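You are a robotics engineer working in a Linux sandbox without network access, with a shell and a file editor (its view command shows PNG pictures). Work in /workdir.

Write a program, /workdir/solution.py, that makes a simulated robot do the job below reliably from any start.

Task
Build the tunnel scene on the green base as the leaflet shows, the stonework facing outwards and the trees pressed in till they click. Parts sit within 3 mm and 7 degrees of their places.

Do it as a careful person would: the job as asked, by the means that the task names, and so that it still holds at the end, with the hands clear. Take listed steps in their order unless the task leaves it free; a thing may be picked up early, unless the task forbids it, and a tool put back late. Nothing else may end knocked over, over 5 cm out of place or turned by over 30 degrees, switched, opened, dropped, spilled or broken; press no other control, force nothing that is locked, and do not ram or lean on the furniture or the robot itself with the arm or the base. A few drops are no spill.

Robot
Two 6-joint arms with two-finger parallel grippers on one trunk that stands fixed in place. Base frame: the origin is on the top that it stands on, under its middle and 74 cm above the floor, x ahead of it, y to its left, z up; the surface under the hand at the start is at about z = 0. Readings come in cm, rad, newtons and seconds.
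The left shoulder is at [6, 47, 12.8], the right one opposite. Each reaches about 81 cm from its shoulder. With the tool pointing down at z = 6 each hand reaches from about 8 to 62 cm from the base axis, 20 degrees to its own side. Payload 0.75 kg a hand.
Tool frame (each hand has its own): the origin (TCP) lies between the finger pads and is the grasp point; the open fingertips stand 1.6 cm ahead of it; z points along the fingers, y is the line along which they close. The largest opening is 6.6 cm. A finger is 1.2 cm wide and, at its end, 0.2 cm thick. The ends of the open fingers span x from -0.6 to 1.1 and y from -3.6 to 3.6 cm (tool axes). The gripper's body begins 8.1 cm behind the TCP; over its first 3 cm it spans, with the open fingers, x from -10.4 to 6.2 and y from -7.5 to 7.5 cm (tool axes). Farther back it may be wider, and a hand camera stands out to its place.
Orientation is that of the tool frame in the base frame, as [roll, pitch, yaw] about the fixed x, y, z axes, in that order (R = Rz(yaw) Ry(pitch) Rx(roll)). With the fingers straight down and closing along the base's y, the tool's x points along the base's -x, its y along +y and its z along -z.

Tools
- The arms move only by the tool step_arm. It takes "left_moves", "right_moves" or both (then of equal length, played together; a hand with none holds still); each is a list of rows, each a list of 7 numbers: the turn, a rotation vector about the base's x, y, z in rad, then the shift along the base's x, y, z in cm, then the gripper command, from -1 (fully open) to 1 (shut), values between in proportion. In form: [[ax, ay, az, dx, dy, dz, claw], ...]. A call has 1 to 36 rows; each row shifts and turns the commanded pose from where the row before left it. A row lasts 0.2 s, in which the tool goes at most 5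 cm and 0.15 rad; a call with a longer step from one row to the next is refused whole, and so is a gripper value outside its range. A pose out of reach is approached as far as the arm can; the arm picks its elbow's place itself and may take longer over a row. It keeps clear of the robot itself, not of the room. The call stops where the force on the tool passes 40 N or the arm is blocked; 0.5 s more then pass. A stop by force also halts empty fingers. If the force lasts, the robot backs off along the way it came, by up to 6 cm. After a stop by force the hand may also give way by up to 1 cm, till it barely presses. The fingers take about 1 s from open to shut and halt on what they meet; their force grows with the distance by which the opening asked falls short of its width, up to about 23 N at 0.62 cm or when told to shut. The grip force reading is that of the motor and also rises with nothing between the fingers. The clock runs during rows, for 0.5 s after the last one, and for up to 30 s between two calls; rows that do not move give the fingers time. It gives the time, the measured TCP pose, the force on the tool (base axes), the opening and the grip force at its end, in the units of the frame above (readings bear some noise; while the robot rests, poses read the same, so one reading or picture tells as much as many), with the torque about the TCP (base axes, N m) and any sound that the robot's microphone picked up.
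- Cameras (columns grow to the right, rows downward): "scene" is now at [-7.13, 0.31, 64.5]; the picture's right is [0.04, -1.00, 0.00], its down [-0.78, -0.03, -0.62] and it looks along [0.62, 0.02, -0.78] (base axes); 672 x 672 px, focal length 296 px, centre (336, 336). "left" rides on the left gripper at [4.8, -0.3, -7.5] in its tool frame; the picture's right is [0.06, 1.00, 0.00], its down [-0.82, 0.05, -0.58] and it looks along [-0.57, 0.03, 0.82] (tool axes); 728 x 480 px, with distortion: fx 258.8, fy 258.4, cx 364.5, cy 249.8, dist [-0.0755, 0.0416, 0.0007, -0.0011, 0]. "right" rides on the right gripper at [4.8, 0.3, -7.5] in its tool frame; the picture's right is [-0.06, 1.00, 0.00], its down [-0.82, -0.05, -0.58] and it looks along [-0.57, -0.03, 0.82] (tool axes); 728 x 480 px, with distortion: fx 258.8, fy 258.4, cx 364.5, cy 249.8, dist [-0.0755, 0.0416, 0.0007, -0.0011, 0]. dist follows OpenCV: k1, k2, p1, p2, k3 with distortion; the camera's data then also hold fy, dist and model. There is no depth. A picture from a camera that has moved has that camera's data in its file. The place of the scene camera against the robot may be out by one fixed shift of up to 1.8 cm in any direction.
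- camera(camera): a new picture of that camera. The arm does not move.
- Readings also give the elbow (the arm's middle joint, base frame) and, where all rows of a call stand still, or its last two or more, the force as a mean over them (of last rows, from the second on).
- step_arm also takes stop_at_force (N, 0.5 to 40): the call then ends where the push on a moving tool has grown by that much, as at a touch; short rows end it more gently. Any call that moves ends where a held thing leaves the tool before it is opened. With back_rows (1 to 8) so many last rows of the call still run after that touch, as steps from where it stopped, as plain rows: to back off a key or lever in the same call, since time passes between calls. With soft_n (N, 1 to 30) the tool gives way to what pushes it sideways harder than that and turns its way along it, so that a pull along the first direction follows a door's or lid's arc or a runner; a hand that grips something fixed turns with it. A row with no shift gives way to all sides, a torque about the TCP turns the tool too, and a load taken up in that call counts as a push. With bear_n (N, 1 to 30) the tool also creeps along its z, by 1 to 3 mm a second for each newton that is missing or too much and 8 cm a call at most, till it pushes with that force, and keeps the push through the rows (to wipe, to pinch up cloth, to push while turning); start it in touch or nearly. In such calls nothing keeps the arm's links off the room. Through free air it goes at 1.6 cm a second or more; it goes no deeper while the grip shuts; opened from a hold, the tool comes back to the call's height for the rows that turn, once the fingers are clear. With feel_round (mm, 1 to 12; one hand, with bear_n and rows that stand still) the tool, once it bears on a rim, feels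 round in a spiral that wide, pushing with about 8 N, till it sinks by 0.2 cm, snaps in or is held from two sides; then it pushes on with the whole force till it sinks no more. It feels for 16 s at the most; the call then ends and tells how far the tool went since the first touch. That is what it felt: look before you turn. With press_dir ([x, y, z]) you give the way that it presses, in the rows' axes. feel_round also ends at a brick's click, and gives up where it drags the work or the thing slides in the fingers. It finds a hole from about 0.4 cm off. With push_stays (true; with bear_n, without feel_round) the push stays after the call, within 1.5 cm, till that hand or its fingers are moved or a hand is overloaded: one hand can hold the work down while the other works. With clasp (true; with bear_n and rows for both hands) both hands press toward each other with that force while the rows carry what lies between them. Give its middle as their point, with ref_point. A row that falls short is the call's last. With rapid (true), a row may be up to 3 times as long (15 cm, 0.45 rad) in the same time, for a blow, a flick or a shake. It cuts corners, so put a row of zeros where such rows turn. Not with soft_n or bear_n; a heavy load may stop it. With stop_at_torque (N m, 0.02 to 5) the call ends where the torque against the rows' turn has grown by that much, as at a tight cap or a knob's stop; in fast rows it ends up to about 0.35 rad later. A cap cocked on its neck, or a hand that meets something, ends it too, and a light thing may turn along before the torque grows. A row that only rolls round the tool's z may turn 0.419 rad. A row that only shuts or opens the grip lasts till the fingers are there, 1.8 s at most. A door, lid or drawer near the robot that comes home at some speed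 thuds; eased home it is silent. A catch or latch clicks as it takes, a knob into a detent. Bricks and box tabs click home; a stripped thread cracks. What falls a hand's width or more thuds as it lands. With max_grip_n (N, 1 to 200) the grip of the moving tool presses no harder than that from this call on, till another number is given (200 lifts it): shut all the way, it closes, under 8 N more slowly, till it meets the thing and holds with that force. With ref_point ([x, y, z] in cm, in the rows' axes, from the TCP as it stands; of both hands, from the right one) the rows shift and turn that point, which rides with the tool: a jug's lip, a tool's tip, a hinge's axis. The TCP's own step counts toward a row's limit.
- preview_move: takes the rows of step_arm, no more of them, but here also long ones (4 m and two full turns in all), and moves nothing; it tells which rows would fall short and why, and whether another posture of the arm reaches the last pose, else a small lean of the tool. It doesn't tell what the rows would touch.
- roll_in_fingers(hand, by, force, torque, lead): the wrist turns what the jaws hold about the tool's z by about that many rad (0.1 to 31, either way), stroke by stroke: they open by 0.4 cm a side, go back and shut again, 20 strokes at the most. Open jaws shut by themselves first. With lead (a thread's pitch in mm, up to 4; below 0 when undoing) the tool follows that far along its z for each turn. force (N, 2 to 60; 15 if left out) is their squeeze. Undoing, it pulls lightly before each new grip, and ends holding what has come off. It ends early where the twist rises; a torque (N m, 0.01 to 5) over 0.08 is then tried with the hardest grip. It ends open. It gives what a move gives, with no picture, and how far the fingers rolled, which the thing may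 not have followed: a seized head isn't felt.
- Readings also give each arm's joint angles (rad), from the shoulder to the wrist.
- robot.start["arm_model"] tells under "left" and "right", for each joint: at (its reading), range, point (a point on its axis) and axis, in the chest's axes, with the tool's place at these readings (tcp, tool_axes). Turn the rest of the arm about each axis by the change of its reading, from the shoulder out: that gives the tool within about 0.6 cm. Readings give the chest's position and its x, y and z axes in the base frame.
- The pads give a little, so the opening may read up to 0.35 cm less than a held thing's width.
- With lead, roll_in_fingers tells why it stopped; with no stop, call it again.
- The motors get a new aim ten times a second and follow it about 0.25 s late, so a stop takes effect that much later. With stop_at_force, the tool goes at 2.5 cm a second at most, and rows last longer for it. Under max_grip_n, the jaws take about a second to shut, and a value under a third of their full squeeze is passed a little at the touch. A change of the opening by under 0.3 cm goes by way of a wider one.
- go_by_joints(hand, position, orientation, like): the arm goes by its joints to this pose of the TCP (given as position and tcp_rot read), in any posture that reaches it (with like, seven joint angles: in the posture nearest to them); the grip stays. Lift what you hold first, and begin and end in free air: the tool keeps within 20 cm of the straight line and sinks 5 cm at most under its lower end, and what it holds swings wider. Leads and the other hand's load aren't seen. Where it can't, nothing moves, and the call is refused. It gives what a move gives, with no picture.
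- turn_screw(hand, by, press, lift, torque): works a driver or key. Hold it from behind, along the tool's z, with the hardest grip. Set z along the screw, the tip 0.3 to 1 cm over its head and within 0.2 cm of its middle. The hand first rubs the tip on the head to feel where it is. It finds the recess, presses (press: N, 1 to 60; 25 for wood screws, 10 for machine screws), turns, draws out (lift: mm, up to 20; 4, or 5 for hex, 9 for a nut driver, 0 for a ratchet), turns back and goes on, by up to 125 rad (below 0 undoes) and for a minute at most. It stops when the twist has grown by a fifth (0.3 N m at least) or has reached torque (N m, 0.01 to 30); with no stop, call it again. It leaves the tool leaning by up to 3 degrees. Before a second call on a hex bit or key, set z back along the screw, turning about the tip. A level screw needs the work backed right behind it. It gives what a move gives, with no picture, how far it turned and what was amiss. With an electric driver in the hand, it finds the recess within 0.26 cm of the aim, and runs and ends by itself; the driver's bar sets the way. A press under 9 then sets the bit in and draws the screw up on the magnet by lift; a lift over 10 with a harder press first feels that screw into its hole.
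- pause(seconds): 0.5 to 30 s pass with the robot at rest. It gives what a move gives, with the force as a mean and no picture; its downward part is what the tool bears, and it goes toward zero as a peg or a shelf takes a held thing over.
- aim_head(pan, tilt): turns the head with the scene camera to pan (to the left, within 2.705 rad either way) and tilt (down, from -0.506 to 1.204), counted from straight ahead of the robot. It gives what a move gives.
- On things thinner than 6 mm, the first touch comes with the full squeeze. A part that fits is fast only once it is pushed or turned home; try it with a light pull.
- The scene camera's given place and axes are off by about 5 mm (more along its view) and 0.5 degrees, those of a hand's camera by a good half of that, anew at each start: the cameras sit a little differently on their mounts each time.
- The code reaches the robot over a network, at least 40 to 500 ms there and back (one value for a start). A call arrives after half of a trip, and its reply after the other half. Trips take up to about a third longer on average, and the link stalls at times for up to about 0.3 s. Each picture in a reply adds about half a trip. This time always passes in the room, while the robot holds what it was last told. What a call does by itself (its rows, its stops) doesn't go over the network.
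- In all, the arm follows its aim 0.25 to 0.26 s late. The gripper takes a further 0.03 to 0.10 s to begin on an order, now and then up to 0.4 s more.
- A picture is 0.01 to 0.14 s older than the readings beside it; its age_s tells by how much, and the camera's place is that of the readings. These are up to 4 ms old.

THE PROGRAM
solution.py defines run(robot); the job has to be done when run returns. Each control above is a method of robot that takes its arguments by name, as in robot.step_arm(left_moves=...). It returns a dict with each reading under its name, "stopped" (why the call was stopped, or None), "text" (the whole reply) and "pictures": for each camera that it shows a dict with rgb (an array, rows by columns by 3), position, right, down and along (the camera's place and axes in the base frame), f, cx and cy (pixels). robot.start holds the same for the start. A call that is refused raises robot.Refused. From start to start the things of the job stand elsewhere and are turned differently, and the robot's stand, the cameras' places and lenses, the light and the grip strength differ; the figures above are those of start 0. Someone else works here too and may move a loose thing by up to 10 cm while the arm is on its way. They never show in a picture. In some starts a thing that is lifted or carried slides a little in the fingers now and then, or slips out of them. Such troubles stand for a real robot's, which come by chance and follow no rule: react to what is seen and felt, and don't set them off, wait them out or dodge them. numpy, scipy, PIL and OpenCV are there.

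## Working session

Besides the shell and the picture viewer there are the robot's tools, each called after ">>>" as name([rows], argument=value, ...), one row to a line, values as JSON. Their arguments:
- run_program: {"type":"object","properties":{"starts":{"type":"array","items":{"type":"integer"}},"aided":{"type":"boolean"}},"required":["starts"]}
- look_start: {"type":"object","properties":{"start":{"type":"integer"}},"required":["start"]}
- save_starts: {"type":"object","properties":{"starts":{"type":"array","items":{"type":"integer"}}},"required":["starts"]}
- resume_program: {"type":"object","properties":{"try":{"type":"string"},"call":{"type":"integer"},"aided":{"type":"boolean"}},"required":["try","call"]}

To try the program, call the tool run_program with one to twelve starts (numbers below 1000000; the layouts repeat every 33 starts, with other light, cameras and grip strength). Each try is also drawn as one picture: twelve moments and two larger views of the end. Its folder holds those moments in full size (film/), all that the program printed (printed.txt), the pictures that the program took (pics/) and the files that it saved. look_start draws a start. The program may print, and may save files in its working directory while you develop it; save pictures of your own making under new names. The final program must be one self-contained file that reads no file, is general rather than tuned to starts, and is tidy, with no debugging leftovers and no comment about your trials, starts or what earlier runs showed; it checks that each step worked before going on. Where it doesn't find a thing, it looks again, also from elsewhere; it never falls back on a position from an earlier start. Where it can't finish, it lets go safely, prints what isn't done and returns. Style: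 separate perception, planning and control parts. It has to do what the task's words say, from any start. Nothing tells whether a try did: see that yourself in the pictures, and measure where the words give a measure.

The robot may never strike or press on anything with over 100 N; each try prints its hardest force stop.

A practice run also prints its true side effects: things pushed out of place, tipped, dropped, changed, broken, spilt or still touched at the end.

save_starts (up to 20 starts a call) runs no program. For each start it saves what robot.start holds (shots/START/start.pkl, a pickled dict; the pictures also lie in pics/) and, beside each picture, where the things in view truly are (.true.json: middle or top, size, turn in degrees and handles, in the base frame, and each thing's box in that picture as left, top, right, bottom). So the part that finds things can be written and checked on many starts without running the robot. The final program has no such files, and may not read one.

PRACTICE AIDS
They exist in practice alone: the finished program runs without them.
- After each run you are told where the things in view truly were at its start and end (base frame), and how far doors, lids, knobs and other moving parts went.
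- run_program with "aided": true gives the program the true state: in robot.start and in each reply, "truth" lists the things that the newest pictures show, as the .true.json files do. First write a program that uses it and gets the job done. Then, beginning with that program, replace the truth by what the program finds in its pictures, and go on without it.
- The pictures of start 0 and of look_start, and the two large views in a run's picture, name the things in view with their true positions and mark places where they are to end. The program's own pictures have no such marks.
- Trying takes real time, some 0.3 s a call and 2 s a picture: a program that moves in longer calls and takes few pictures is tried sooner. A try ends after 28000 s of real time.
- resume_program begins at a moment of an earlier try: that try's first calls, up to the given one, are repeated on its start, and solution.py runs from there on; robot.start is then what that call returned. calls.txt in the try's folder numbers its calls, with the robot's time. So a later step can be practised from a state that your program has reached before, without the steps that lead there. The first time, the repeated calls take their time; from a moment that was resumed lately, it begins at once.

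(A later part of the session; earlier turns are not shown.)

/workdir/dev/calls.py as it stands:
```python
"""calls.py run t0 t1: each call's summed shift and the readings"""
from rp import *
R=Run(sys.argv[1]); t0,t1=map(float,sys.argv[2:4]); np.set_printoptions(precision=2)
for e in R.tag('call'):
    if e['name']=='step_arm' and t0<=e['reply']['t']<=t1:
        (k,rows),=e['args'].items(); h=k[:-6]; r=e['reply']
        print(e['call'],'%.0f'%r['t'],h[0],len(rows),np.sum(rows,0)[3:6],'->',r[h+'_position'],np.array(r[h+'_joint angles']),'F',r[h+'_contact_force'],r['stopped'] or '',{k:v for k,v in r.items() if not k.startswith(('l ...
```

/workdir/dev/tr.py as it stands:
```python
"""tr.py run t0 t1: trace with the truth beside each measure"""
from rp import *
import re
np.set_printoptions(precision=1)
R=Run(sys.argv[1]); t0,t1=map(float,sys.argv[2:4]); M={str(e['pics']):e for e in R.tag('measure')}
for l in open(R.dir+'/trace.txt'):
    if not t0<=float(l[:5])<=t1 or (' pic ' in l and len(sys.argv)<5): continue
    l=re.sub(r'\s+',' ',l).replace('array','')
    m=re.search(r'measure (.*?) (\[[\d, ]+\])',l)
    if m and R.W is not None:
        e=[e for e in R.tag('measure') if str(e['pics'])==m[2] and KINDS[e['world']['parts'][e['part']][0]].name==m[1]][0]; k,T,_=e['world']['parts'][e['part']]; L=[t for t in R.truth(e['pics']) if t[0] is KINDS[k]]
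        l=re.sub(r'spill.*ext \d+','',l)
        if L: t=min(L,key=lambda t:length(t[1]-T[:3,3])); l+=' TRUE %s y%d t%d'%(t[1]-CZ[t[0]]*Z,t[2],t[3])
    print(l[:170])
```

>>> run_program(starts=[208,200,201,202,204,206,207,209,212,214,215,216], aided=true)

```text
start 208: the program ran to its end; ended at 1472 s after 812 calls; force stops 0; side effects: none; picture: runs/024_start208/film.png
truly, at the start (base frame, cm): scenic base middle [34.1, 4.5, 2.2], turned -90.0 degrees; double track middle [18.2, 4.5, 2.3], turned -90.0 degrees; painted portal middle [43.0, 29.0, 5.3], turned -90.0 degrees; painted left-hand wall middle [33.0, 33.0, 3.8], turned -90.0 degrees; painted right-hand wall middle [33.0, 25.0, 3.8], turned -90.0 degrees; grassy slope middle [9.2, -8.9, 3.5], turned -75.0 degrees; double track middle [18.2, -19.5, 2.3], turned -90.0 degrees; painted portal middle [38.0, 29.0, 5.3], turned -90.0 degrees; painted left-hand wall middle [28.0, 33.0, 3.8], turned -90.0 degrees; painted right-hand wall middle [28.0, 25.0, 3.8], turned -90.0 degrees; grassy slope middle [29.3, -30.6, 4.0], turned 93.0 degrees; hollow hill middle [44.0, -33.8, 5.3], turned -17.0 degrees; lineside hut middle [38.5, -31.0, 1.2], turned 17.0 degrees; model tree middle [17.0, 38.6, 1.8], turned 179.0 degrees; model tree middle [31.2, 40.8, 3.5], turned 34.0 degrees; model tree middle [11.4, 3.5, 3.5], turned -94.0 degrees
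truly, at the end (base frame, cm): scenic base middle [34.1, 4.5, 2.2], turned -90.0 degrees; double track middle [34.1, 11.9, 3.5], turned -90.0 degrees; painted portal middle [34.1, 7.9, 6.3], turned -180.0 degrees; painted left-hand wall middle [41.7, 8.0, 4.8], turned -180.0 degrees; painted right-hand wall middle [26.5, 7.9, 4.8], turned 180.0 degrees; grassy slope middle [41.8, 4.5, 6.1], turned 90.0 degrees; double track middle [34.1, -2.9, 3.5], turned -90.0 degrees; painted portal middle [34.1, 1.1, 6.3], turned 0.0 degrees; painted left-hand wall middle [26.5, 1.1, 4.8], turned 0.0 degrees; grassy slope middle [26.4, 4.5, 6.1], turned -90.0 degrees; hollow hill middle [34.1, 4.5, 7.3], turned -90.0 degrees; lineside hut middle [27.9, -6.0, 4.4], turned -90.0 degrees; model tree middle [27.1, 15.0, 6.0], turned 121.0 degrees; model tree middle [41.6, 16.0, 6.0], turned -2.0 degrees; model tree middle [41.9, -7.5, 6.0], turned -113.0 degrees; yellow lead middle [31.9, 65.7, 0.2]
VERDICT OK 0
0 setbacks t 1471 cpu 138 mem 156 pics 219

start 200: the program ran to its end; ended at 1296 s after 695 calls; force stops 0; side effects: none; picture: runs/024_start200/film.png
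truly, at the start (base frame, cm): scenic base middle [29.1, 4.5, 2.2], turned -90.0 degrees; double track middle [13.2, 4.5, 2.3], turned -90.0 degrees; painted portal middle [38.0, 29.0, 5.3], turned -90.0 degrees; painted left-hand wall middle [28.0, 33.0, 3.8], turned -90.0 degrees; painted right-hand wall middle [28.0, 25.0, 3.8], turned -90.0 degrees; grassy slope middle [21.5, -16.0, 4.6], turned -90.0 degrees; double track middle [13.2, -19.5, 2.3], turned -90.0 degrees; painted portal middle [33.0, 29.0, 5.3], turned -90.0 degrees; painted left-hand wall middle [23.0, 33.0, 3.8], turned -90.0 degrees; painted right-hand wall middle [23.0, 25.0, 3.8], turned -90.0 degrees; grassy slope middle [25.3, -33.8, 3.5], turned -76.0 degrees; hollow hill middle [31.7, -23.2, 5.9], turned 173.0 degrees; lineside hut middle [4.4, -16.6, 1.4], turned -92.0 degrees; model tree middle [46.7, 31.7, 3.5], turned 110.0 degrees; model tree middle [29.2, 42.0, 3.5], turned 88.0 degrees; model tree middle [4.0, 27.6, 3.5], turned -95.0 degrees
truly, at the end (base frame, cm): scenic base middle [29.1, 4.5, 2.2], turned -90.0 degrees; double track middle [29.1, 11.9, 3.5], turned -90.0 degrees; painted portal middle [29.1, 7.9, 6.3], turned -180.0 degrees; painted left-hand wall middle [21.5, 1.1, 4.8], turned 0.0 degrees; painted right-hand wall middle [21.5, 8.0, 4.8], turned -180.0 degrees; grassy slope middle [21.4, 4.5, 6.1], turned -90.0 degrees; double track middle [29.1, -3.0, 3.5], turned -90.0 degrees; painted portal middle [29.1, 1.1, 6.3], turned 0.0 degrees; painted left-hand wall middle [36.7, 7.9, 4.8], turned -180.0 degrees; painted right-hand wall middle [36.7, 1.1, 4.8], turned 0.0 degrees; grassy slope middle [36.8, 4.5, 6.1], turned 90.0 degrees; hollow hill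 middle [29.1, 4.5, 7.3], turned -90.0 degrees; lineside hut middle [22.9, -6.0, 4.4], turned -90.0 degrees; model tree middle [36.9, -7.5, 6.0], turned 105.0 degrees; model tree middle [22.1, 15.0, 6.0], turned 51.0 degrees; model tree middle [36.6, 16.0, 6.0], turned -44.0 degrees
VERDICT OK 0
0 setbacks t 1296 cpu 115 mem 164 pics 191

start 201: the program ran to its end; ended at 1379 s after 696 calls; force stops 0; side effects: none; picture: runs/024_start201/film.png
truly, at the start (base frame, cm): scenic base middle [34.1, 9.5, 2.2], turned -90.0 degrees; double track middle [18.2, 9.5, 2.3], turned -90.0 degrees; painted portal middle [43.0, 34.0, 5.3], turned -90.0 degrees; painted left-hand wall middle [33.0, 38.0, 3.8], turned -90.0 degrees; painted right-hand wall middle [33.0, 30.0, 3.8], turned -90.0 degrees; grassy slope middle [11.0, -2.4, 3.5], turned -15.0 degrees; double track middle [18.2, -14.5, 2.3], turned -90.0 degrees; painted portal middle [38.0, 34.0, 5.3], turned -90.0 degrees; painted left-hand wall middle [28.0, 38.0, 3.8], turned -90.0 degrees; painted right-hand wall middle [28.0, 30.0, 3.8], turned -90.0 degrees; grassy slope middle [29.8, -23.1, 4.6], turned 77.0 degrees; hollow hill middle [35.4, -12.8, 5.9], turned -171.0 degrees; lineside hut middle [44.1, -22.3, 2.5], turned -12.0 degrees; model tree middle [6.9, 32.5, 1.3], turned -15.0 degrees; model tree middle [12.2, 16.7, 3.5], turned 72.0 degrees; model tree middle [16.3, 22.5, 2.4], turned 157.0 degrees
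truly, at the end (base frame, cm): scenic base middle [34.1, 9.5, 2.2], turned -90.0 degrees; double track middle [34.0, 17.0, 3.5], turned -90.0 degrees; painted portal middle [34.1, 13.0, 6.3], turned 180.0 degrees; painted left-hand wall middle [41.7, 12.9, 4.8], turned -180.0 degrees; painted right-hand wall middle [26.5, 13.0, 4.8], turned -180.0 degrees; grassy slope middle [41.7, 9.6, 6.1], turned 90.0 degrees; double track middle [34.1, 2.1, 3.5], turned -90.0 degrees; painted portal middle [34.1, 6.1, 6.3], turned 0.0 degrees; painted left-hand wall middle [26.5, 6.1, 4.8], turned 0.0 degrees; painted right-hand wall middle [41.7, 6.1, 4.8], turned 1.0 degrees; grassy slope middle [26.4, 9.5, 6.1], turned -90.0 degrees; hollow hill middle [34.1, 9.6, 7.3], turned -90.0 degrees; lineside hut middle [27.8, -1.0, 4.4], turned -90.0 degrees; model tree middle [27.1, 20.0, 6.0], turned -7.0 degrees; model tree middle [41.9, -2.5, 6.0], turned 160.0 degrees; model tree middle [41.6, 21.0, 6.0], turned 5.0 degrees
VERDICT OK 0
0 setbacks t 1378 cpu 118 mem 158 pics 195

start 202: the program ran to its end; ended at 1489 s after 742 calls; force stops 0; side effects: none; picture: runs/024_start202/film.png
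truly, at the start (base frame, cm): scenic base middle [34.1, -0.5, 2.2], turned -90.0 degrees; double track middle [18.2, -0.5, 2.3], turned -90.0 degrees; painted portal middle [43.0, 24.0, 5.3], turned -90.0 degrees; painted left-hand wall middle [33.0, 28.0, 3.8], turned -90.0 degrees; painted right-hand wall middle [33.0, 20.0, 3.8], turned -90.0 degrees; grassy slope middle [26.5, -21.0, 4.6], turned -90.0 degrees; double track middle [18.2, -24.5, 2.3], turned -90.0 degrees; painted portal middle [38.0, 24.0, 5.3], turned -90.0 degrees; painted left-hand wall middle [28.0, 28.0, 3.8], turned -90.0 degrees; painted right-hand wall middle [28.0, 20.0, 3.8], turned -90.0 degrees; grassy slope middle [39.7, -36.8, 3.7], turned -34.0 degrees; hollow hill middle [39.4, -20.4, 5.9], turned -84.0 degrees; lineside hut middle [29.9, -37.1, 1.4], turned 88.0 degrees; model tree middle [13.3, 21.5, 3.5], turned -46.0 degrees; model tree middle [49.0, 31.7, 3.5], turned -20.0 degrees; model tree middle [20.5, 38.6, 3.5], turned -119.0 degrees
truly, at the end (base frame, cm): scenic base middle [34.1, -0.5, 2.2], turned -90.0 degrees; double track middle [34.1, 7.0, 3.5], turned -90.0 degrees; painted portal middle [34.1, 2.9, 6.3], turned -180.0 degrees; painted left-hand wall middle [26.5, -3.9, 4.8], turned 0.0 degrees; painted right-hand wall middle [26.5, 3.0, 4.8], turned -180.0 degrees; grassy slope middle [41.8, -0.5, 6.1], turned 90.0 degrees; double track middle [34.1, -7.9, 3.5], turned -90.0 degrees; painted portal middle [34.1, -3.9, 6.3], turned 0.0 degrees; painted left-hand wall middle [41.6, 2.9, 4.8], turned 180.0 degrees; painted right-hand wall middle [41.6, -3.9, 4.8], turned 0.0 degrees; grassy slope middle [26.4, -0.5, 6.1], turned -89.0 degrees; hollow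 hill middle [34.1, -0.5, 7.3], turned -90.0 degrees; lineside hut middle [27.9, -11.0, 4.4], turned -90.0 degrees; model tree middle [41.9, -12.5, 6.0], turned -41.0 degrees; model tree middle [27.1, 10.0, 6.0], turned -68.0 degrees; model tree middle [41.6, 11.0, 6.0], turned -131.0 degrees
VERDICT OK 0
0 setbacks t 1488 cpu 118 mem 159 pics 205

start 204: the program ran to its end; ended at 2149 s after 982 calls; force stops 0; side effects: none; picture: runs/024_start204/film.png
truly, at the start (base frame, cm): scenic base middle [34.1, 4.5, 2.2], turned -90.0 degrees; double track middle [18.2, 4.5, 2.3], turned -90.0 degrees; painted portal middle [43.0, 29.0, 5.3], turned -90.0 degrees; painted left-hand wall middle [33.0, 33.0, 3.8], turned -90.0 degrees; painted right-hand wall middle [33.0, 25.0, 3.8], turned -90.0 degrees; grassy slope middle [26.5, -16.0, 4.6], turned -90.0 degrees; double track middle [18.2, -19.5, 2.3], turned -90.0 degrees; painted portal middle [38.0, 29.0, 5.3], turned -90.0 degrees; painted left-hand wall middle [28.0, 33.0, 3.8], turned -90.0 degrees; painted right-hand wall middle [28.0, 25.0, 3.8], turned -90.0 degrees; grassy slope middle [48.8, -25.0, 3.7], turned -23.0 degrees; hollow hill middle [39.0, -16.5, 5.9], turned -90.0 degrees; lineside hut middle [33.4, -28.0, 2.5], turned -20.0 degrees; model tree middle [12.4, 8.4, 3.5], turned 86.0 degrees; model tree middle [14.2, 19.5, 1.5], turned 41.0 degrees; model tree middle [9.1, 20.7, 3.5], turned -46.0 degrees
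truly, at the end (base frame, cm): scenic base middle [34.1, 4.5, 2.2], turned -90.0 degrees; double track middle [34.1, 11.9, 3.5], turned -90.0 degrees; painted portal middle [34.0, 8.1, 6.3], turned 180.0 degrees; painted left-hand wall middle [41.7, 7.9, 4.8], turned 180.0 degrees; painted right-hand wall middle [26.4, 7.9, 4.8], turned 180.0 degrees; grassy slope middle [41.8, 4.5, 6.1], turned 90.0 degrees; double track middle [34.1, -3.0, 3.5], turned -90.0 degrees; painted portal middle [34.1, 1.1, 6.3], turned 0.0 degrees; painted left-hand wall middle [26.5, 1.1, 4.8], turned 0.0 degrees; painted right-hand wall middle [41.7, 1.1, 4.8], turned 0.0 degrees; grassy slope middle [26.4, 4.5, 6.1], turned -89.0 degrees; hollow hill middle [34.1, 4.5, 7.3], turned -90.0 degrees; lineside hut middle [27.9, -6.0, 4.4], turned -90.0 degrees; model tree middle [41.9, -7.5, 6.0], turned 56.0 degrees; model tree middle [27.1, 15.0, 6.0], turned -14.0 degrees; model tree middle [41.6, 16.0, 6.0], turned -16.0 degrees
VERDICT OK 0
7 setbacks t 2147 cpu 166 mem 160 pics 269

start 206: the program ran to its end; ended at 1590 s after 779 calls; force stops 0; side effects: none; picture: runs/024_start206/film.png
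truly, at the start (base frame, cm): scenic base middle [34.1, -0.5, 2.2], turned -90.0 degrees; double track middle [18.2, -0.5, 2.3], turned -90.0 degrees; painted portal middle [43.0, 24.0, 5.3], turned -90.0 degrees; painted left-hand wall middle [33.0, 28.0, 3.8], turned -90.0 degrees; painted right-hand wall middle [33.0, 20.0, 3.8], turned -90.0 degrees; grassy slope middle [29.6, -38.7, 3.5], turned -94.0 degrees; double track middle [18.2, -24.5, 2.3], turned -90.0 degrees; painted portal middle [38.0, 24.0, 5.3], turned -90.0 degrees; painted left-hand wall middle [28.0, 28.0, 3.8], turned -90.0 degrees; painted right-hand wall middle [28.0, 20.0, 3.8], turned -90.0 degrees; grassy slope middle [37.7, -37.8, 3.5], turned -134.0 degrees; hollow hill middle [49.9, -33.9, 4.8], turned 10.0 degrees; lineside hut middle [35.5, -22.1, 2.5], turned 15.0 degrees; model tree middle [10.6, 17.6, 3.5], turned -70.0 degrees; model tree middle [10.1, -4.2, 3.5], turned -17.0 degrees; model tree middle [17.0, 13.8, 2.4], turned 106.0 degrees
truly, at the end (base frame, cm): scenic base middle [34.1, -0.5, 2.2], turned -90.0 degrees; double track middle [34.1, 7.0, 3.5], turned -90.0 degrees; painted portal middle [34.1, 3.1, 6.3], turned -180.0 degrees; painted left-hand wall middle [26.5, -3.9, 4.8], turned 0.0 degrees; painted right-hand wall middle [26.5, 3.0, 4.8], turned -180.0 degrees; grassy slope middle [41.8, -0.5, 6.1], turned 90.0 degrees; double track middle [34.1, -7.9, 3.5], turned -90.0 degrees; painted portal middle [34.1, -3.9, 6.3], turned 0.0 degrees; painted left-hand wall middle [41.6, 3.0, 4.8], turned 180.0 degrees; painted right-hand wall middle [41.7, -3.9, 4.8], turned 0.0 degrees; grassy slope middle [26.4, -0.5, 6.1], turned -90.0 degrees; hollow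 hill middle [34.1, -0.5, 7.3], turned -90.0 degrees; lineside hut middle [27.9, -11.0, 4.4], turned -90.0 degrees; model tree middle [41.6, 11.0, 6.0], turned -31.0 degrees; model tree middle [41.9, -12.5, 6.0], turned -83.0 degrees; model tree middle [27.1, 10.0, 6.0], turned 91.0 degrees
VERDICT OK 0
0 setbacks t 1589 cpu 126 mem 161 pics 217

start 207: the program ran to its end; ended at 1389 s after 732 calls; force stops 0; side effects: none; picture: runs/024_start207/film.png
truly, at the start (base frame, cm): scenic base middle [34.1, 4.5, 2.2], turned -90.0 degrees; double track middle [18.2, 4.5, 2.3], turned -90.0 degrees; painted portal middle [43.0, 29.0, 5.3], turned -90.0 degrees; painted left-hand wall middle [33.0, 33.0, 3.8], turned -90.0 degrees; painted right-hand wall middle [33.0, 25.0, 3.8], turned -90.0 degrees; grassy slope middle [26.8, -28.8, 4.6], turned 8.0 degrees; double track middle [18.2, -19.5, 2.3], turned -90.0 degrees; painted portal middle [38.0, 29.0, 5.3], turned -90.0 degrees; painted left-hand wall middle [28.0, 33.0, 3.8], turned -90.0 degrees; painted right-hand wall middle [28.0, 25.0, 3.8], turned -90.0 degrees; grassy slope middle [11.1, -25.6, 3.5], turned 94.0 degrees; hollow hill middle [47.3, -28.3, 4.8], turned -26.0 degrees; lineside hut middle [40.0, -17.8, 2.5], turned 169.0 degrees; model tree middle [17.5, 38.9, 3.5], turned -46.0 degrees; model tree middle [35.1, 52.5, 1.3], turned -153.0 degrees; model tree middle [13.8, 16.2, 3.5], turned -178.0 degrees
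truly, at the end (base frame, cm): scenic base middle [34.1, 4.5, 2.2], turned -90.0 degrees; double track middle [34.1, 11.9, 3.5], turned -90.0 degrees; painted portal middle [34.1, 7.9, 6.3], turned 180.0 degrees; painted left-hand wall middle [41.7, 7.9, 4.8], turned 180.0 degrees; painted right-hand wall middle [26.5, 7.9, 4.8], turned -180.0 degrees; grassy slope middle [26.4, 4.5, 6.1], turned -90.0 degrees; double track middle [34.1, -3.0, 3.5], turned -90.0 degrees; painted portal middle [34.1, 1.1, 6.3], turned 0.0 degrees; painted left-hand wall middle [26.5, 1.1, 4.8], turned 0.0 degrees; grassy slope middle [41.8, 4.4, 6.1], turned 90.0 degrees; hollow hill middle [34.1, 4.5, 7.3], turned -90.0 degrees; lineside hut middle [27.9, -6.0, 4.4], turned -90.0 degrees; model tree middle [41.6, 16.0, 6.0], turned -18.0 degrees; model tree middle [27.1, 15.0, 6.0], turned 138.0 degrees; model tree middle [41.9, -7.5, 6.0], turned 141.0 degrees; yellow lead middle [31.9, 65.7, 0.2]
VERDICT OK 0
1 setbacks t 1388 cpu 129 mem 162 pics 210

start 209: the program ran to its end; ended at 1684 s after 855 calls; force stops 0; side effects: none; picture: runs/024_start209/film.png
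truly, at the start (base frame, cm): scenic base middle [39.1, 4.5, 2.2], turned -90.0 degrees; double track middle [23.2, 4.5, 2.3], turned -90.0 degrees; painted portal middle [48.0, 29.0, 5.3], turned -90.0 degrees; painted left-hand wall middle [38.0, 33.0, 3.8], turned -90.0 degrees; painted right-hand wall middle [38.0, 25.0, 3.8], turned -90.0 degrees; grassy slope middle [37.2, -16.4, 4.6], turned 70.0 degrees; double track middle [23.2, -19.5, 2.3], turned -90.0 degrees; painted portal middle [43.0, 29.0, 5.3], turned -90.0 degrees; painted left-hand wall middle [33.0, 33.0, 3.8], turned -90.0 degrees; painted right-hand wall middle [33.0, 25.0, 3.8], turned -90.0 degrees; grassy slope middle [13.7, -12.3, 3.5], turned -171.0 degrees; hollow hill middle [48.9, -29.5, 5.3], turned 2.0 degrees; lineside hut middle [40.3, -33.5, 1.4], turned -54.0 degrees; model tree middle [26.1, 38.5, 3.5], turned 135.0 degrees; model tree middle [40.3, 40.6, 3.5], turned -135.0 degrees; model tree middle [21.1, 18.4, 2.4], turned 143.0 degrees
truly, at the end (base frame, cm): scenic base middle [39.0, 4.5, 2.2], turned -90.0 degrees; double track middle [39.1, 12.0, 3.5], turned -90.0 degrees; painted portal middle [39.0, 7.9, 6.3], turned 180.0 degrees; grassy slope middle [46.7, 4.5, 6.1], turned 91.0 degrees; double track middle [39.1, -2.9, 3.5], turned -90.0 degrees; painted portal middle [39.0, 1.1, 6.3], turned 0.0 degrees; painted left-hand wall middle [31.5, 1.1, 4.8], turned 0.0 degrees; painted right-hand wall middle [31.5, 8.0, 4.8], turned -179.0 degrees; grassy slope middle [31.4, 4.5, 6.1], turned -90.0 degrees; hollow hill middle [39.1, 4.5, 7.3], turned -90.0 degrees; lineside hut middle [32.8, -6.0, 4.4], turned -91.0 degrees; model tree middle [46.6, 16.0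, 6.0], turned 106.0 degrees; model tree middle [46.8, -7.5, 6.0], turned -98.0 degrees; model tree middle [32.1, 15.0, 6.0], turned 122.0 degrees; yellow lead middle [36.9, 65.7, 0.2]; red lead middle [32.1, 67.4, 0.2]
VERDICT OK 0
1 setbacks t 1683 cpu 152 mem 163 pics 235

start 212: the program ran to its end; ended at 1437 s after 811 calls; force stops 0; side effects: none; picture: runs/024_start212/film.png
truly, at the start (base frame, cm): scenic base middle [39.1, -0.5, 2.2], turned -90.0 degrees; double track middle [23.2, -0.5, 2.3], turned -90.0 degrees; painted portal middle [48.0, 24.0, 5.3], turned -90.0 degrees; painted left-hand wall middle [38.0, 28.0, 3.8], turned -90.0 degrees; painted right-hand wall middle [38.0, 20.0, 3.8], turned -90.0 degrees; grassy slope middle [47.4, -21.8, 4.6], turned 3.0 degrees; double track middle [23.2, -24.5, 2.3], turned -90.0 degrees; painted portal middle [43.0, 24.0, 5.3], turned -90.0 degrees; painted left-hand wall middle [33.0, 28.0, 3.8], turned -90.0 degrees; painted right-hand wall middle [33.0, 20.0, 3.8], turned -90.0 degrees; grassy slope middle [37.0, -30.1, 4.6], turned -81.0 degrees; hollow hill middle [53.2, -36.3, 4.9], turned 176.0 degrees; lineside hut middle [15.3, -24.6, 1.4], turned -131.0 degrees; model tree middle [39.5, 37.1, 3.5], turned -150.0 degrees; model tree middle [20.1, 33.2, 3.5], turned 46.0 degrees; model tree middle [19.0, 16.6, 3.5], turned -98.0 degrees
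truly, at the end (base frame, cm): scenic base middle [39.1, -0.5, 2.2], turned -90.0 degrees; double track middle [39.1, 7.0, 3.5], turned -90.0 degrees; painted portal middle [39.1, 2.9, 6.3], turned -180.0 degrees; painted left-hand wall middle [31.5, -3.9, 4.8], turned -1.0 degrees; painted right-hand wall middle [31.5, 2.9, 4.8], turned -180.0 degrees; grassy slope middle [46.8, -0.5, 6.1], turned 90.0 degrees; double track middle [39.1, -7.9, 3.5], turned -90.0 degrees; painted portal middle [39.0, -3.9, 6.3], turned 0.0 degrees; painted right-hand wall middle [46.7, -3.9, 4.8], turned 0.0 degrees; grassy slope middle [31.4, -0.5, 6.1], turned -90.0 degrees; hollow hill middle [39.1, -0.5, 7.3], turned -90.0 degrees; lineside hut middle [32.9, -10.9, 4.4], turned -90.0 degrees; model tree middle [32.1, 10.0, 6.0], turned 167.0 degrees; model tree middle [46.6, 11.0, 6.0], turned 45.0 degrees; model tree middle [46.9, -12.5, 6.0], turned -149.0 degrees; red lead middle [32.1, 62.4, 0.2]
VERDICT OK 0
1 setbacks t 1436 cpu 120 mem 159 pics 219

start 214: the program ran to its end; ended at 1680 s after 882 calls; force stops 0; side effects: none; picture: runs/024_start214/film.png
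truly, at the start (base frame, cm): scenic base middle [39.1, 9.5, 2.2], turned -90.0 degrees; double track middle [23.2, 9.5, 2.3], turned -90.0 degrees; painted portal middle [48.0, 34.0, 5.3], turned -90.0 degrees; painted left-hand wall middle [38.0, 38.0, 3.8], turned -90.0 degrees; painted right-hand wall middle [38.0, 30.0, 3.8], turned -90.0 degrees; grassy slope middle [33.1, -11.6, 4.6], turned 21.0 degrees; double track middle [23.2, -14.5, 2.3], turned -90.0 degrees; painted portal middle [43.0, 34.0, 5.3], turned -90.0 degrees; painted left-hand wall middle [33.0, 38.0, 3.8], turned -90.0 degrees; painted right-hand wall middle [33.0, 30.0, 3.8], turned -90.0 degrees; grassy slope middle [45.9, -28.0, 3.5], turned -168.0 degrees; hollow hill middle [44.0, -11.5, 5.9], turned -90.0 degrees; lineside hut middle [41.5, -19.8, 2.5], turned 36.0 degrees; model tree middle [43.5, 43.4, 3.5], turned 122.0 degrees; model tree middle [15.1, 36.0, 3.5], turned -148.0 degrees; model tree middle [24.2, 22.7, 2.4], turned -66.0 degrees
truly, at the end (base frame, cm): scenic base middle [39.1, 9.5, 2.2], turned -90.0 degrees; double track middle [39.1, 17.0, 3.5], turned -90.0 degrees; painted portal middle [39.1, 12.9, 6.3], turned -180.0 degrees; painted right-hand wall middle [31.5, 13.0, 4.8], turned 180.0 degrees; grassy slope middle [46.7, 9.6, 6.1], turned 90.0 degrees; double track middle [39.1, 2.1, 3.5], turned -90.0 degrees; painted portal middle [39.1, 6.1, 6.3], turned 0.0 degrees; painted left-hand wall middle [31.5, 6.1, 4.8], turned 0.0 degrees; painted right-hand wall middle [46.7, 6.1, 4.8], turned 0.0 degrees; grassy slope middle [31.4, 9.5, 6.1], turned -90.0 degrees; hollow hill middle [39.1, 9.5, 7.3], turned -90.0 degrees; lineside hut middle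 [32.9, -1.0, 4.4], turned -90.0 degrees; model tree middle [46.9, -2.5, 6.0], turned 46.0 degrees; model tree middle [46.6, 21.0, 6.0], turned -132.0 degrees; model tree middle [32.1, 20.0, 6.0], turned -33.0 degrees; scenery work board middle [35.5, 9.5, 1.2], turned -90.0 degrees
VERDICT OK 0
0 setbacks t 1679 cpu 131 mem 159 pics 231

start 215: the program ran to its end; ended at 1476 s after 810 calls; force stops 0; side effects: none; picture: runs/024_start215/film.png
truly, at the start (base frame, cm): scenic base middle [39.1, -0.5, 2.2], turned -90.0 degrees; double track middle [23.2, -0.5, 2.3], turned -90.0 degrees; painted portal middle [48.0, 24.0, 5.3], turned -90.0 degrees; painted left-hand wall middle [38.0, 28.0, 3.8], turned -90.0 degrees; painted right-hand wall middle [38.0, 20.0, 3.8], turned -90.0 degrees; grassy slope middle [15.4, -30.0, 3.5], turned 6.0 degrees; double track middle [23.2, -24.5, 2.3], turned -90.0 degrees; painted portal middle [43.0, 24.0, 5.3], turned -90.0 degrees; painted left-hand wall middle [33.0, 28.0, 3.8], turned -90.0 degrees; painted right-hand wall middle [33.0, 20.0, 3.8], turned -90.0 degrees; grassy slope middle [14.2, -15.2, 3.5], turned -103.0 degrees; hollow hill middle [47.2, -28.8, 5.9], turned 154.0 degrees; lineside hut middle [38.8, -33.3, 2.5], turned -36.0 degrees; model tree middle [23.1, 36.8, 3.5], turned -85.0 degrees; model tree middle [13.3, 12.2, 3.5], turned 27.0 degrees; model tree middle [19.2, 31.6, 3.5], turned -3.0 degrees
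truly, at the end (base frame, cm): scenic base middle [39.1, -0.5, 2.2], turned -90.0 degrees; double track middle [39.1, 6.9, 3.5], turned -90.0 degrees; painted portal middle [39.1, -3.9, 6.3], turned 0.0 degrees; painted left-hand wall middle [31.5, -3.9, 4.8], turned -1.0 degrees; painted right-hand wall middle [31.5, 2.9, 4.8], turned -180.0 degrees; grassy slope middle [31.4, -0.5, 6.1], turned -90.0 degrees; double track middle [39.1, -7.9, 3.5], turned -90.0 degrees; painted portal middle [39.1, 2.9, 6.3], turned -180.0 degrees; grassy slope middle [46.8, -0.5, 6.1], turned 90.0 degrees; hollow hill middle [39.1, -0.5, 7.3], turned -90.0 degrees; lineside hut middle [32.9, -11.0, 4.4], turned -90.0 degrees; model tree middle [46.6, 11.0, 6.0], turned -91.0 degrees; model tree middle [46.9, -12.5, 6.0], turned 9.0 degrees; model tree middle [32.1, 10.0, 6.0], turned -16.0 degrees; red lead middle [32.1, 62.4, 0.2]; yellow lead middle [36.9, 60.7, 0.2]
VERDICT OK 0
1 setbacks t 1475 cpu 119 mem 161 pics 216

start 216: the program ran to its end; ended at 1436 s after 782 calls; force stops 0; side effects: none; picture: runs/024_start216/film.png
truly, at the start (base frame, cm): scenic base middle [29.1, -0.5, 2.2], turned -90.0 degrees; double track middle [13.2, -0.5, 2.3], turned -90.0 degrees; painted portal middle [38.0, 24.0, 5.3], turned -90.0 degrees; painted left-hand wall middle [28.0, 28.0, 3.8], turned -90.0 degrees; painted right-hand wall middle [28.0, 20.0, 3.8], turned -90.0 degrees; grassy slope middle [31.4, -37.3, 3.7], turned 128.0 degrees; double track middle [13.2, -24.5, 2.3], turned -90.0 degrees; painted portal middle [33.0, 24.0, 5.3], turned -90.0 degrees; painted left-hand wall middle [23.0, 28.0, 3.8], turned -90.0 degrees; painted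 right-hand wall middle [23.0, 20.0, 3.8], turned -90.0 degrees; grassy slope middle [32.4, -23.2, 4.6], turned -29.0 degrees; hollow hill middle [43.1, -35.9, 5.3], turned 20.0 degrees; lineside hut middle [6.8, -16.1, 1.4], turned -126.0 degrees; model tree middle [4.9, 8.4, 3.5], turned 168.0 degrees; model tree middle [16.3, 36.3, 3.5], turned 22.0 degrees; model tree middle [7.2, 15.6, 3.5], turned -17.0 degrees
truly, at the end (base frame, cm): scenic base middle [29.1, -0.5, 2.2], turned -90.0 degrees; double track middle [29.1, -8.0, 3.5], turned -90.0 degrees; painted portal middle [29.1, 2.9, 6.3], turned -180.0 degrees; painted left-hand wall middle [21.5, -3.9, 4.8], turned 0.0 degrees; painted right-hand wall middle [36.7, -3.9, 4.8], turned 0.0 degrees; grassy slope middle [21.4, -0.5, 6.1], turned -90.0 degrees; double track middle [29.1, 6.9, 3.5], turned 90.0 degrees; painted portal middle [29.1, -3.9, 6.3], turned 0.0 degrees; painted left-hand wall middle [36.7, 3.0, 4.8], turned -180.0 degrees; painted right-hand wall middle [21.5, 3.0, 4.8], turned -180.0 degrees; grassy slope middle [36.8, -0.5, 6.1], turned 90.0 degrees; hollow hill middle [29.1, -0.5, 7.3], turned -90.0 degrees; lineside hut middle [22.9, -11.0, 4.4], turned -90.0 degrees; model tree middle [36.9, -12.5, 6.0], turned 117.0 degrees; model tree middle [36.6, 11.0, 6.0], turned 32.0 degrees; model tree middle [22.1, 10.0, 6.0], turned 4.0 degrees
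VERDICT OK 0
2 setbacks t 1436 cpu 128 mem 157 pics 216
```

```bash
cd /workdir/dev; for d in ../runs/024_*; do echo "== ${d##*start}: $(grep -h 'SETBACK\|STRAIGHTEN\|EXAMINE\|ABANDON\|VANISHED\|!! [^s]' $d/trace.txt | sed 's/\[.*//; s/SETBACK the//; s/  */ /g' | cut -c1-60 | tr '\n' ';')"; done; grep -h "plan tree" ../runs/024_start208/trace.txt | cut -c1-150
```

```text
== 200: 
== 201:  1342 EXAMINE left-hand wall;
== 202: 
== 204:  850 hill has met something on its way in ; 894 hill has met something on its way in ; 931 hill has met something on its way in ; 994 EXAMINE portal; 1088 hill has met something on its way in ; 1122 hill has met something on its way in ; 1160 hill has met something on its way in ; 1232 EXAMINE portal; 1250 EXAMINE portal; 1264 STRAIGHTEN portal ; 1296 EXAMINE portal; 1304 STRAIGHTEN portal ; 1334 EXAMINE portal; 1494 slope is not where it should be ; 1874 EXAMINE left-hand wall;
== 206:  448 EXAMINE portal; 462 STRAIGHTEN portal ; 492 EXAMINE portal; 508 EXAMINE portal; 519 STRAIGHTEN portal ; 541 EXAMINE portal;
== 207:  447 EXAMINE portal; 461 STRAIGHTEN portal ; 494 EXAMINE portal; 799 hill is not where it should be ;
== 208:  988 EXAMINE portal; 1147 EXAMINE portal;
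== 209:  518 EXAMINE portal; 529 STRAIGHTEN portal ; 558 EXAMINE portal; 1382 tree has met something on its way in ; 1417 !! pop None; 1424 EXAMINE tree; 1472 !! pop None; 1654 EXAMINE slope;
== 212:  742 left-hand wall has met something on its way in ; 1147 EXAMINE right-hand wall; 1273 !! pop None; 1282 EXAMINE tree; 1318 !! pop None;
== 214:  263 EXAMINE track; 357 EXAMINE portal; 370 STRAIGHTEN portal ; 402 EXAMINE portal; 408 STRAIGHTEN portal ; 433 EXAMINE portal; 806 EXAMINE portal; 822 STRAIGHTEN portal ; 853 EXAMINE portal; 861 STRAIGHTEN portal ; 887 EXAMINE portal; 1581 !! pop None; 1588 EXAMINE tree; 1626 !! pop None;
== 215:  425 EXAMINE portal; 439 STRAIGHTEN portal ; 465 EXAMINE portal; 1092 slope has met something on its way in ; 1161 EXAMINE left-hand wall; 1249 EXAMINE right-hand wall;
== 216:  220 track has met something on its way in ; 471 EXAMINE portal; 718 EXAMINE portal; 733 STRAIGHTEN portal ; 757 EXAMINE portal; 844 EXAMINE left-hand wall; 897 hill has slipped in the fingers ;
 1174 plan tree [12.   7.8] ('right', 0, 'from', array([  1.01, -22.67,  -2.49]), 'to', array([11.99,  7.78,  0.02]), 'tilt 7', 'call', 647)
 1235 plan tree [-11.5   7.5] ('left', 0, 'from', array([-36.34,  -2.88,  -2.44]), 'to', array([-11.5 ,   7.5 ,   0.01]), 'tilt 0', 'call', 682)
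 1292 plan tree [-10.5  -7. ] ('left', 3, 'from', array([-31.59, -16.86,  -0.72]), 'to', array([  9.66, -19.35,  -0.87]), 'tilt 23', 'call', 719)
 1387 plan tree [-10.5  -7. ] ('right', 0, 'from', array([  9.63, -19.41,  -0.89]), 'to', array([-10.5 ,  -6.99,   0.03]), 'tilt 60', 'call', 765)
```

```bash
cd /workdir/dev && ./py tr.py 024_212 1235 1335 | cut -c1-190 | grep -v "grip\|trim"; for s in 209 214; do grep -h "!!\|plan tree" ../runs/024_start$s/trace.txt | cut -c1-130; done; ./py calls.py 024_212 1266 1278 | cut -c1-150
```

```text
 1238 measure tree [190] agr 0.79 sup 0.88  [-0. 0.01 0.01 -0.24 0.01 -0.03]  TRUE [-33.7 -19.   -2.5] y136 t0
 1256 measure tree [191, 192] agr 0.82 sup 0.87  [-0.06 -0.01 0.01 -0.05 0.3 -0. ]  TRUE [-11.5   7.7   2.7] y135 t1
 1265 lower 4 [0.08 0.18 0.03] [7.4, -5.3, 0.8] 
 1265 measure tree [193, 194] agr 0.81 sup 0.86  [ 0.02 -0.01 -0. 0.03 -0.01 -0.02]  TRUE [-11.3   7.7   1.3] y135 t1
 1271 !! snap None 
 1273 press 3.5 [-0.01 0. 0.05] 
 1273 !! pop None 
 1282 measure tree [195, 196] agr 0.83 sup 0.85  [-0.01 -0.01 -0.02 0.02 -0.03 -0.01]  TRUE [-11.5   7.5   0. ] y135 t0
 1282 EXAMINE tree 
 1295 measure tree [197, 198] agr 0.83 sup 0.91  [-0.01 0.01 -0.01 0. 0.02 -0. ]  TRUE [-11.5   7.5   0. ] y135 t0
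 1303 plan tree [-11.5 7.5] ('left', 0, 'from', ([-11.5 , 7.52, 0.06]), 'to', ([-11.49, 7.48, 0.01]), 'tilt 7', 'call', 727) 
 1308 measure tree [200] agr 0.83 sup 0.90  [-0. -0.01 0. 0.02 0.05 -0.03]  TRUE [-11.5   7.5   0. ] y135 t0
 1316 !! snap None 
 1318 !! pop None 
 1325 measure tree [201, 202] agr 0.83 sup 0.84  [ 0. -0.02 -0.02 -0.21 -0.08 -0. ]  TRUE [-11.6   7.5   2.1] y135 t1
 1340 plan tree [12.   7.8] ('left', 0, 'from', array([-36.13,   1.2 ,  -2.56]), 'to', array([12.  ,  7.81,  0.02]), 'tilt 37', 'c
 1384 plan tree [12.   7.8] ('left', 0, 'from', array([-36.03,   1.21,  -2.54]), 'to', array([12.  ,  7.81,  0.02]), 'tilt 38', 'c
 1412    !! snap None
 1417    !! pop None
 1456 plan tree [12.   7.8] ('right', 0, 'from', array([11.99,  7.81,  0.05]), 'to', array([11.99,  7.81,  0.02]), 'tilt 15', 'cal
 1471    !! snap None
 1472    !! pop None
 1498    !! snap None
 1522 plan tree [-11.5   7.5] ('left', 0, 'from', array([-33.99, -13.01,  -2.52]), 'to', array([-11.48,   7.5 ,   0.02]), 'tilt 7'
 1563    !! snap None
 1585 plan tree [-10.5  -7. ] ('left', 0, 'from', array([-11.47, -19.24,  -0.9 ]), 'to', array([-10.51,  -7.  ,   0.02]), 'tilt 52
 1629    !! snap None
 1387 plan tree [12.   7.8] ('left', 0, 'from', array([-33.9 ,   4.36,  -2.53]), 'to', array([12.01,  7.81,  0.02]), 'tilt 30', 'c
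 1433    !! snap None
 1456 plan tree [-11.5   7.5] ('left', 0, 'from', array([-26.51, -24.03,  -2.46]), 'to', array([-11.49,   7.49,   0.01]), 'tilt 0'
 1504    !! snap None
 1527 plan tree [-10.5  -7. ] ('left', 0, 'from', array([-14.27, -12.47,  -0.95]), 'to', array([-10.49,  -7.  ,   0.02]), 'tilt 45
 1576    !! snap None
 1581    !! pop None
 1608 plan tree [-10.5  -7. ] ('left', 0, 'from', array([-10.52,  -7.02,   0.05]), 'to', array([-10.51,  -7.01,   0.02]), 'tilt 0'
 1625    !! snap None
 1626    !! pop None
 1644    !! snap None
708 1268 l 4 [0.02 0.03 0.01] -> [46.8, 10.48, 9.06] [ 0.73  0.62  0.    1.12 -0.01  1.26  0.  ] F [2.4, -2.9, -0.4]  {"left joints allow a turn about
709 1269 l 4 [-0.   -0.01  0.01] -> [46.73, 10.53, 9.08] [ 0.73  0.62  0.    1.12 -0.01  1.26 -0.01] F [-0.6, 1.5, -0.2]  {"left joints allow a turn a
710 1271 l 7 [-0.06  0.05 -0.98] -> [46.78, 10.5, 8.21] [ 0.73  0.64  0.    1.11 -0.01  1.26 -0.01] F [3.0, -3.4, 2.4]  {"left joints allow a turn abo
711 1273 l 7 [-0.14  0.11 -0.58] -> [46.68, 10.58, 7.83] [ 0.73  0.62  0.    1.15 -0.01  1.22 -0.  ] F [-0.5, 0.1, -0.3]  {"left joints allow a turn a
712 1274 l 4 [ 0.16 -0.12  0.33] -> [46.7, 10.56, 7.86] [ 0.73  0.62  0.    1.15 -0.01  1.22 -0.  ] F [2.8, -2.9, -0.4]  {"left joints allow a turn ab
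713 1276 l 4 [0. 0. 0.] -> [46.7, 10.56, 7.86] [ 0.73  0.62  0.    1.15 -0.01  1.22 -0.  ] F [4.5, -2.7, 0.7]  {"left joints allow a turn about the to
714 1277 l 4 [0. 0. 0.] -> [46.73, 10.59, 7.87] [ 0.73  0.62  0.    1.15 -0.01  1.22 -0.  ] F [1.8, -1.4, -0.4]  {"left joints allow a turn about the 
```

```bash
cd /workdir/dev && cat t58.py; ./py t58.py 024 | cut -c1-220; ./py t57.py 024 | cut -c1-200
```

```text
"""portal releases: lean in hand, tool offset through the release, outcome"""
from rp import *
for R in runs(sys.argv[1]):
    M=[(i,e) for i,e in enumerate(R.log) if e['tag']=='measure']
    for (i,e),(j,f) in zip(M,M[1:]):
        if not(e['world']['hold'] and not f['world']['hold'] and e['result'] and f['result']): continue
        w=R.world(e['world']); h=w.hold
        if h.part.kind is not PORTAL: continue
        B=inverse(w.calibration.base()); T=B@e['result']['pose']; x=3.4*np.sign(T[0,3]); out=[]
        tool=B@w.tool(h.hand); p0=[c for c in R.log[:i] if c['tag']=='call' and c['name']=='step_arm'][-1]['reply'][h.hand+'_position']; pad=apply(tool,(PAD_X,0,1.4))
        for c in R.log[i:j]:
            if c['tag']=='call' and c['name']=='step_arm':
                d=np.subtract(c['reply'][h.hand+'_position'],p0); out.append('%+.2f,%+.2f/%.1f'%(pad[0]-x-d[1],d[2],c['reply'][h.hand+'_opening']))
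        print(R.name[4:],'t%.0f'%e['t'],'%+.0f'%x,'foot %+.2f z %+.2f lean %+.1f tool %+.1f pad %+.2f'%(T[0,3]-x,T[2,3],T[0,2]/DEG,-tool[0,2]/DEG,pad[0]-x),*out,'=> %+.1f'%((B@f['result']['pose'])[0,2]/DEG))
200 t316 +3 foot +0.05 z -0.06 lean +0.1 tool +0.1 pad +0.07 +0.04,+0.02/0.5 +0.03,+0.03/0.5 +0.17,+0.12/0.7 +0.17,+0.11/1.1 +0.17,+0.11/2.0 -0.02,+2.48/2.0 => -0.2
200 t382 -3 foot -0.02 z -0.11 lean +0.2 tool +0.2 pad -0.01 +0.02,+0.02/0.5 +0.04,+0.02/0.5 -0.03,+0.03/0.7 +0.08,+0.04/1.1 +0.00,+0.08/2.0 -0.06,+2.40/2.0 => +0.0
201 t366 +3 foot -0.03 z -0.04 lean +0.1 tool +0.2 pad -0.00 +0.01,+0.01/0.5 +0.02,+0.01/0.5 +0.04,+0.02/0.7 +0.09,+0.00/1.1 +0.03,+0.02/2.1 +0.10,+2.24/2.1 => +0.1
201 t431 -3 foot -0.03 z -0.07 lean -0.0 tool +0.1 pad -0.02 -0.05,+0.02/0.5 -0.05,+0.03/0.5 -0.07,+0.05/0.7 -0.00,+0.05/1.1 -0.00,+0.05/2.1 -0.08,+2.28/2.1 => +0.3
202 t363 +3 foot -0.09 z -0.04 lean +0.5 tool +0.7 pad -0.04 -0.07,+0.08/0.5 -0.05,+0.09/0.5 -0.05,+0.09/0.7 -0.04,+0.07/1.1 -0.05,+0.07/2.1 -0.11,+2.51/2.1 => +0.7
202 t431 -3 foot +0.03 z -0.05 lean -0.3 tool -0.1 pad +0.02 -0.02,+0.02/0.5 -0.00,+0.01/0.5 -0.02,+0.01/0.7 +0.04,+0.03/1.1 -0.05,+0.05/2.1 -0.06,+2.40/2.1 => +0.4
204 t360 +3 foot -0.06 z -0.01 lean +0.3 tool +0.2 pad -0.06 -0.03,+0.01/0.5 -0.02,+0.01/0.5 +0.04,+0.00/0.7 +0.05,+0.00/1.1 +0.07,+0.00/2.0 +0.08,+2.41/2.0 => +0.5
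204 t429 -3 foot +0.04 z -0.05 lean +0.0 tool -0.2 pad +0.05 +0.06,+0.00/0.5 +0.06,+0.00/0.5 +0.07,+0.01/0.7 +0.11,+0.02/1.1 +0.06,+0.03/2.0 +0.09,+2.28/2.0 => +1.3
206 t361 +3 foot -0.01 z -0.01 lean +0.3 tool +0.4 pad +0.03 -0.01,+0.23/0.5 -0.00,+0.25/0.6 +0.02,+0.28/0.7 +0.11,+0.27/1.1 +0.07,+0.23/2.1 +0.10,+2.60/2.1 => +3.1
206 t437 -3 foot -0.00 z -0.03 lean +0.4 tool +0.4 pad +0.04 +0.06,+0.01/0.5 +0.05,+0.02/0.6 -0.01,+0.10/0.7 -0.01,+0.13/1.1 -0.00,+0.14/2.1 +0.12,+2.68/2.1 => +7.8
207 t372 +3 foot -0.04 z -0.06 lean -0.0 tool +0.1 pad -0.03 -0.03,+0.01/0.5 -0.04,+0.02/0.5 -0.04,+0.02/0.7 -0.04,+0.03/1.0 -0.04,+0.04/2.0 -0.03,+2.42/2.0 => +0.1
207 t436 -3 foot +0.05 z -0.06 lean +0.4 tool +0.4 pad +0.09 +0.04,+0.05/0.5 +0.04,+0.06/0.5 -0.01,+0.07/0.7 -0.04,+0.08/1.0 +0.03,+0.07/2.0 +0.07,+2.37/2.0 => +8.1
208 t319 +3 foot -0.05 z -0.07 lean +0.1 tool +0.2 pad -0.03 -0.04,+0.01/0.5 -0.04,+0.02/0.6 -0.03,+0.03/0.7 -0.03,+0.04/1.1 -0.03,+0.05/2.1 -0.06,+2.29/2.1 => +0.1
208 t384 -3 foot -0.06 z -0.09 lean +0.1 tool +0.2 pad -0.05 -0.03,+0.01/0.5 +0.02,+0.01/0.6 +0.06,+0.02/0.7 -0.03,+0.03/1.1 -0.01,+0.04/2.1 -0.03,+2.34/2.1 => +0.4
209 t444 +3 foot -0.04 z -0.06 lean +0.2 tool +0.1 pad -0.03 -0.04,+0.01/0.5 -0.04,+0.03/0.5 -0.04,+0.03/0.7 -0.03,+0.04/1.1 -0.04,+0.05/2.1 -0.12,+2.56/2.1 => +0.2
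209 t507 -3 foot -0.01 z -0.06 lean +0.3 tool +0.2 pad +0.01 -0.00,+0.12/0.5 +0.06,+0.13/0.5 +0.02,+0.14/0.7 +0.14,+0.12/1.1 +0.13,+0.11/2.1 +0.18,+2.48/2.1 => +7.7
212 t319 +3 foot -0.09 z -0.06 lean +0.1 tool +0.3 pad -0.07 -0.06,+0.07/0.5 -0.05,+0.09/0.5 -0.05,+0.10/0.7 -0.12,+0.27/1.1 -0.02,+0.20/2.1 +0.03,+2.78/2.1 => +0.2
212 t390 -3 foot +0.04 z -0.02 lean +0.1 tool +0.3 pad +0.09 +0.04,+0.21/0.5 +0.16,+0.46/0.5 +0.29,+0.44/0.7 +0.26,+0.43/1.1 +0.32,+0.40/2.1 +0.56,+2.74/2.1 => +2.5
214 t347 +3 foot -0.04 z -0.05 lean +0.1 tool +0.0 pad -0.05 -0.05,+0.01/0.5 -0.04,+0.03/0.5 -0.03,+0.04/0.7 -0.03,+0.05/1.1 +0.02,+0.05/2.0 -0.01,+2.16/2.0 => +8.4
214 t498 -3 foot +0.01 z -0.06 lean +0.1 tool -0.1 pad +0.02 -0.00,+0.01/0.5 -0.00,+0.02/0.5 +0.06,+0.02/0.7 +0.06,+0.02/1.1 +0.06,+0.03/2.0 -0.04,+2.36/2.0 => +0.4
215 t344 +3 foot -0.08 z -0.03 lean -0.5 tool +0.3 pad -0.15 -0.10,-0.01/0.5 -0.10,+0.00/0.5 -0.10,+0.00/0.7 -0.10,+0.00/1.1 -0.10,-0.01/2.1 -0.01,+2.34/2.1 => -0.2
215 t413 -3 foot -0.04 z -0.04 lean +0.1 tool +0.3 pad -0.01 +0.00,+0.04/0.5 -0.03,+0.01/0.5 +0.04,+0.00/0.7 +0.11,+0.02/1.1 +0.18,-0.01/2.1 +0.32,+2.21/2.1 => +7.7
216 t392 +3 foot -0.09 z -0.06 lean +0.3 tool +0.3 pad -0.09 -0.10,+0.00/0.5 -0.10,+0.00/0.5 -0.14,-0.01/0.6 -0.15,+0.01/1.0 -0.09,-0.11/2.0 -0.15,+2.37/2.0 => +2.4
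216 t451 -3 foot -0.07 z -0.04 lean +0.0 tool +0.0 pad -0.06 -0.07,+0.01/0.5 -0.07,+0.02/0.5 -0.09,+0.04/0.6 -0.10,+0.05/1.0 -0.10,+0.05/2.0 -0.14,+2.54/2.0 => -1.1
024_204 t1264 x 3.5 lean -10.4 2.9/8 ['-0.15', '-0.06 (y0.1 z5.6..6.0 tilt 23)', '-7.14', '-7.12 (y-5.6 z4.8..4.9 tilt 8)'] -> 3.4/0
024_204 t1304 x -3.2 lean 6.3 -2.9/8 ['-0.15', '-0.21 (y0.1 z5.7..6.2 tilt 26)', '-5.29', '-5.24 (y1.0 z6.1..6.4 tilt 48)', '-6.83', '-6.96 (y-5.7 z4.3..4.5 tilt 16)'] -> -3.6/2
024_206 t462 x -3.6 lean 11.5 -2.9/8 ['-0.16', '-0.09 (y0.0 z5.8..6.2 tilt 22)', '-4.78', '-4.59 (y0.4 z4.9..5.3 tilt 21)', '-6.59', '-6.53 (y-1.9 z4.3..4.9 tilt 32)'] -> -3.6/2
024_206 t519 x 3.3 lean 9.2 3.9/8 ['-0.15', '-0.14 (y-0.1 z5.8..6.0 tilt 23)'] -> 3.4/0
024_207 t461 x -3.4 lean 8.5 -2.9/8 ['-0.15', '-0.03 (y0.1 z5.7..6.1 tilt 26)', '-4.56', '-4.56 (y-0.7 z5.3..5.7 tilt 29)', '-7.66', '-7.81 (y5.4 z3.3..3.5 tilt 12)'] -> -3.4/0
024_209 t529 x -3.2 lean 8.2 -2.9/8 ['-0.15', '0.12 (y0.0 z5.7..6.2 tilt 27)', '-6.70', '-6.69 (y-0.0 z5.7..6.2 tilt 44)', '-5.15', '-5.13 (y-3.1 z6.0..6.4 tilt 46)'] -> -3.5/0
024_214 t370 x 3.3 lean 9.2 3.9/8 ['-0.16', '-0.03 (y0.3 z5.8..6.2 tilt 27)'] -> 2.9/8
024_214 t408 x 3.1 lean -7.2 2.9/8 ['-0.15', '-0.15 (y0.2 z5.7..5.9 tilt 22)', '-6.26', '-6.25 (y0.2 z4.1..4.3 tilt 12)', '-8.13', '-8.08 (y-6.3 z3.7..3.9 tilt 26)'] -> 3.6/3
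024_214 t822 x 3.5 lean 4.9 3.6/4 ['-0.15', '-0.07 (y0.2 z5.8..6.2 tilt 24)'] -> 2.9/8
024_214 t861 x 3.3 lean -7.2 2.9/8 ['-0.15', '-0.15 (y0.3 z5.6..6.0 tilt 23)', '-7.53', '-7.52 (y-3.4 z6.0..6.1 tilt 11)', '-7.72', '-7.66 (y-0.5 z4.5..4.7 tilt 10)'] -> 3.4/0
024_215 t439 x -3.3 lean 7.8 -2.9/8 ['-0.15', '-0.17 (y0.0 z5.6..5.9 tilt 24)', '-5.41', '-5.29 (y-0.2 z5.1..5.5 tilt 22)', '-7.05', '-7.06 (y4.7 z4.1..4.2 tilt 9)'] -> -3.6/2
024_216 t733 x 3.4 lean 8.0 3.9/8 ['-0.15', '-0.13 (y-0.0 z5.7..6.1 tilt 23)'] -> 3.4/0
```

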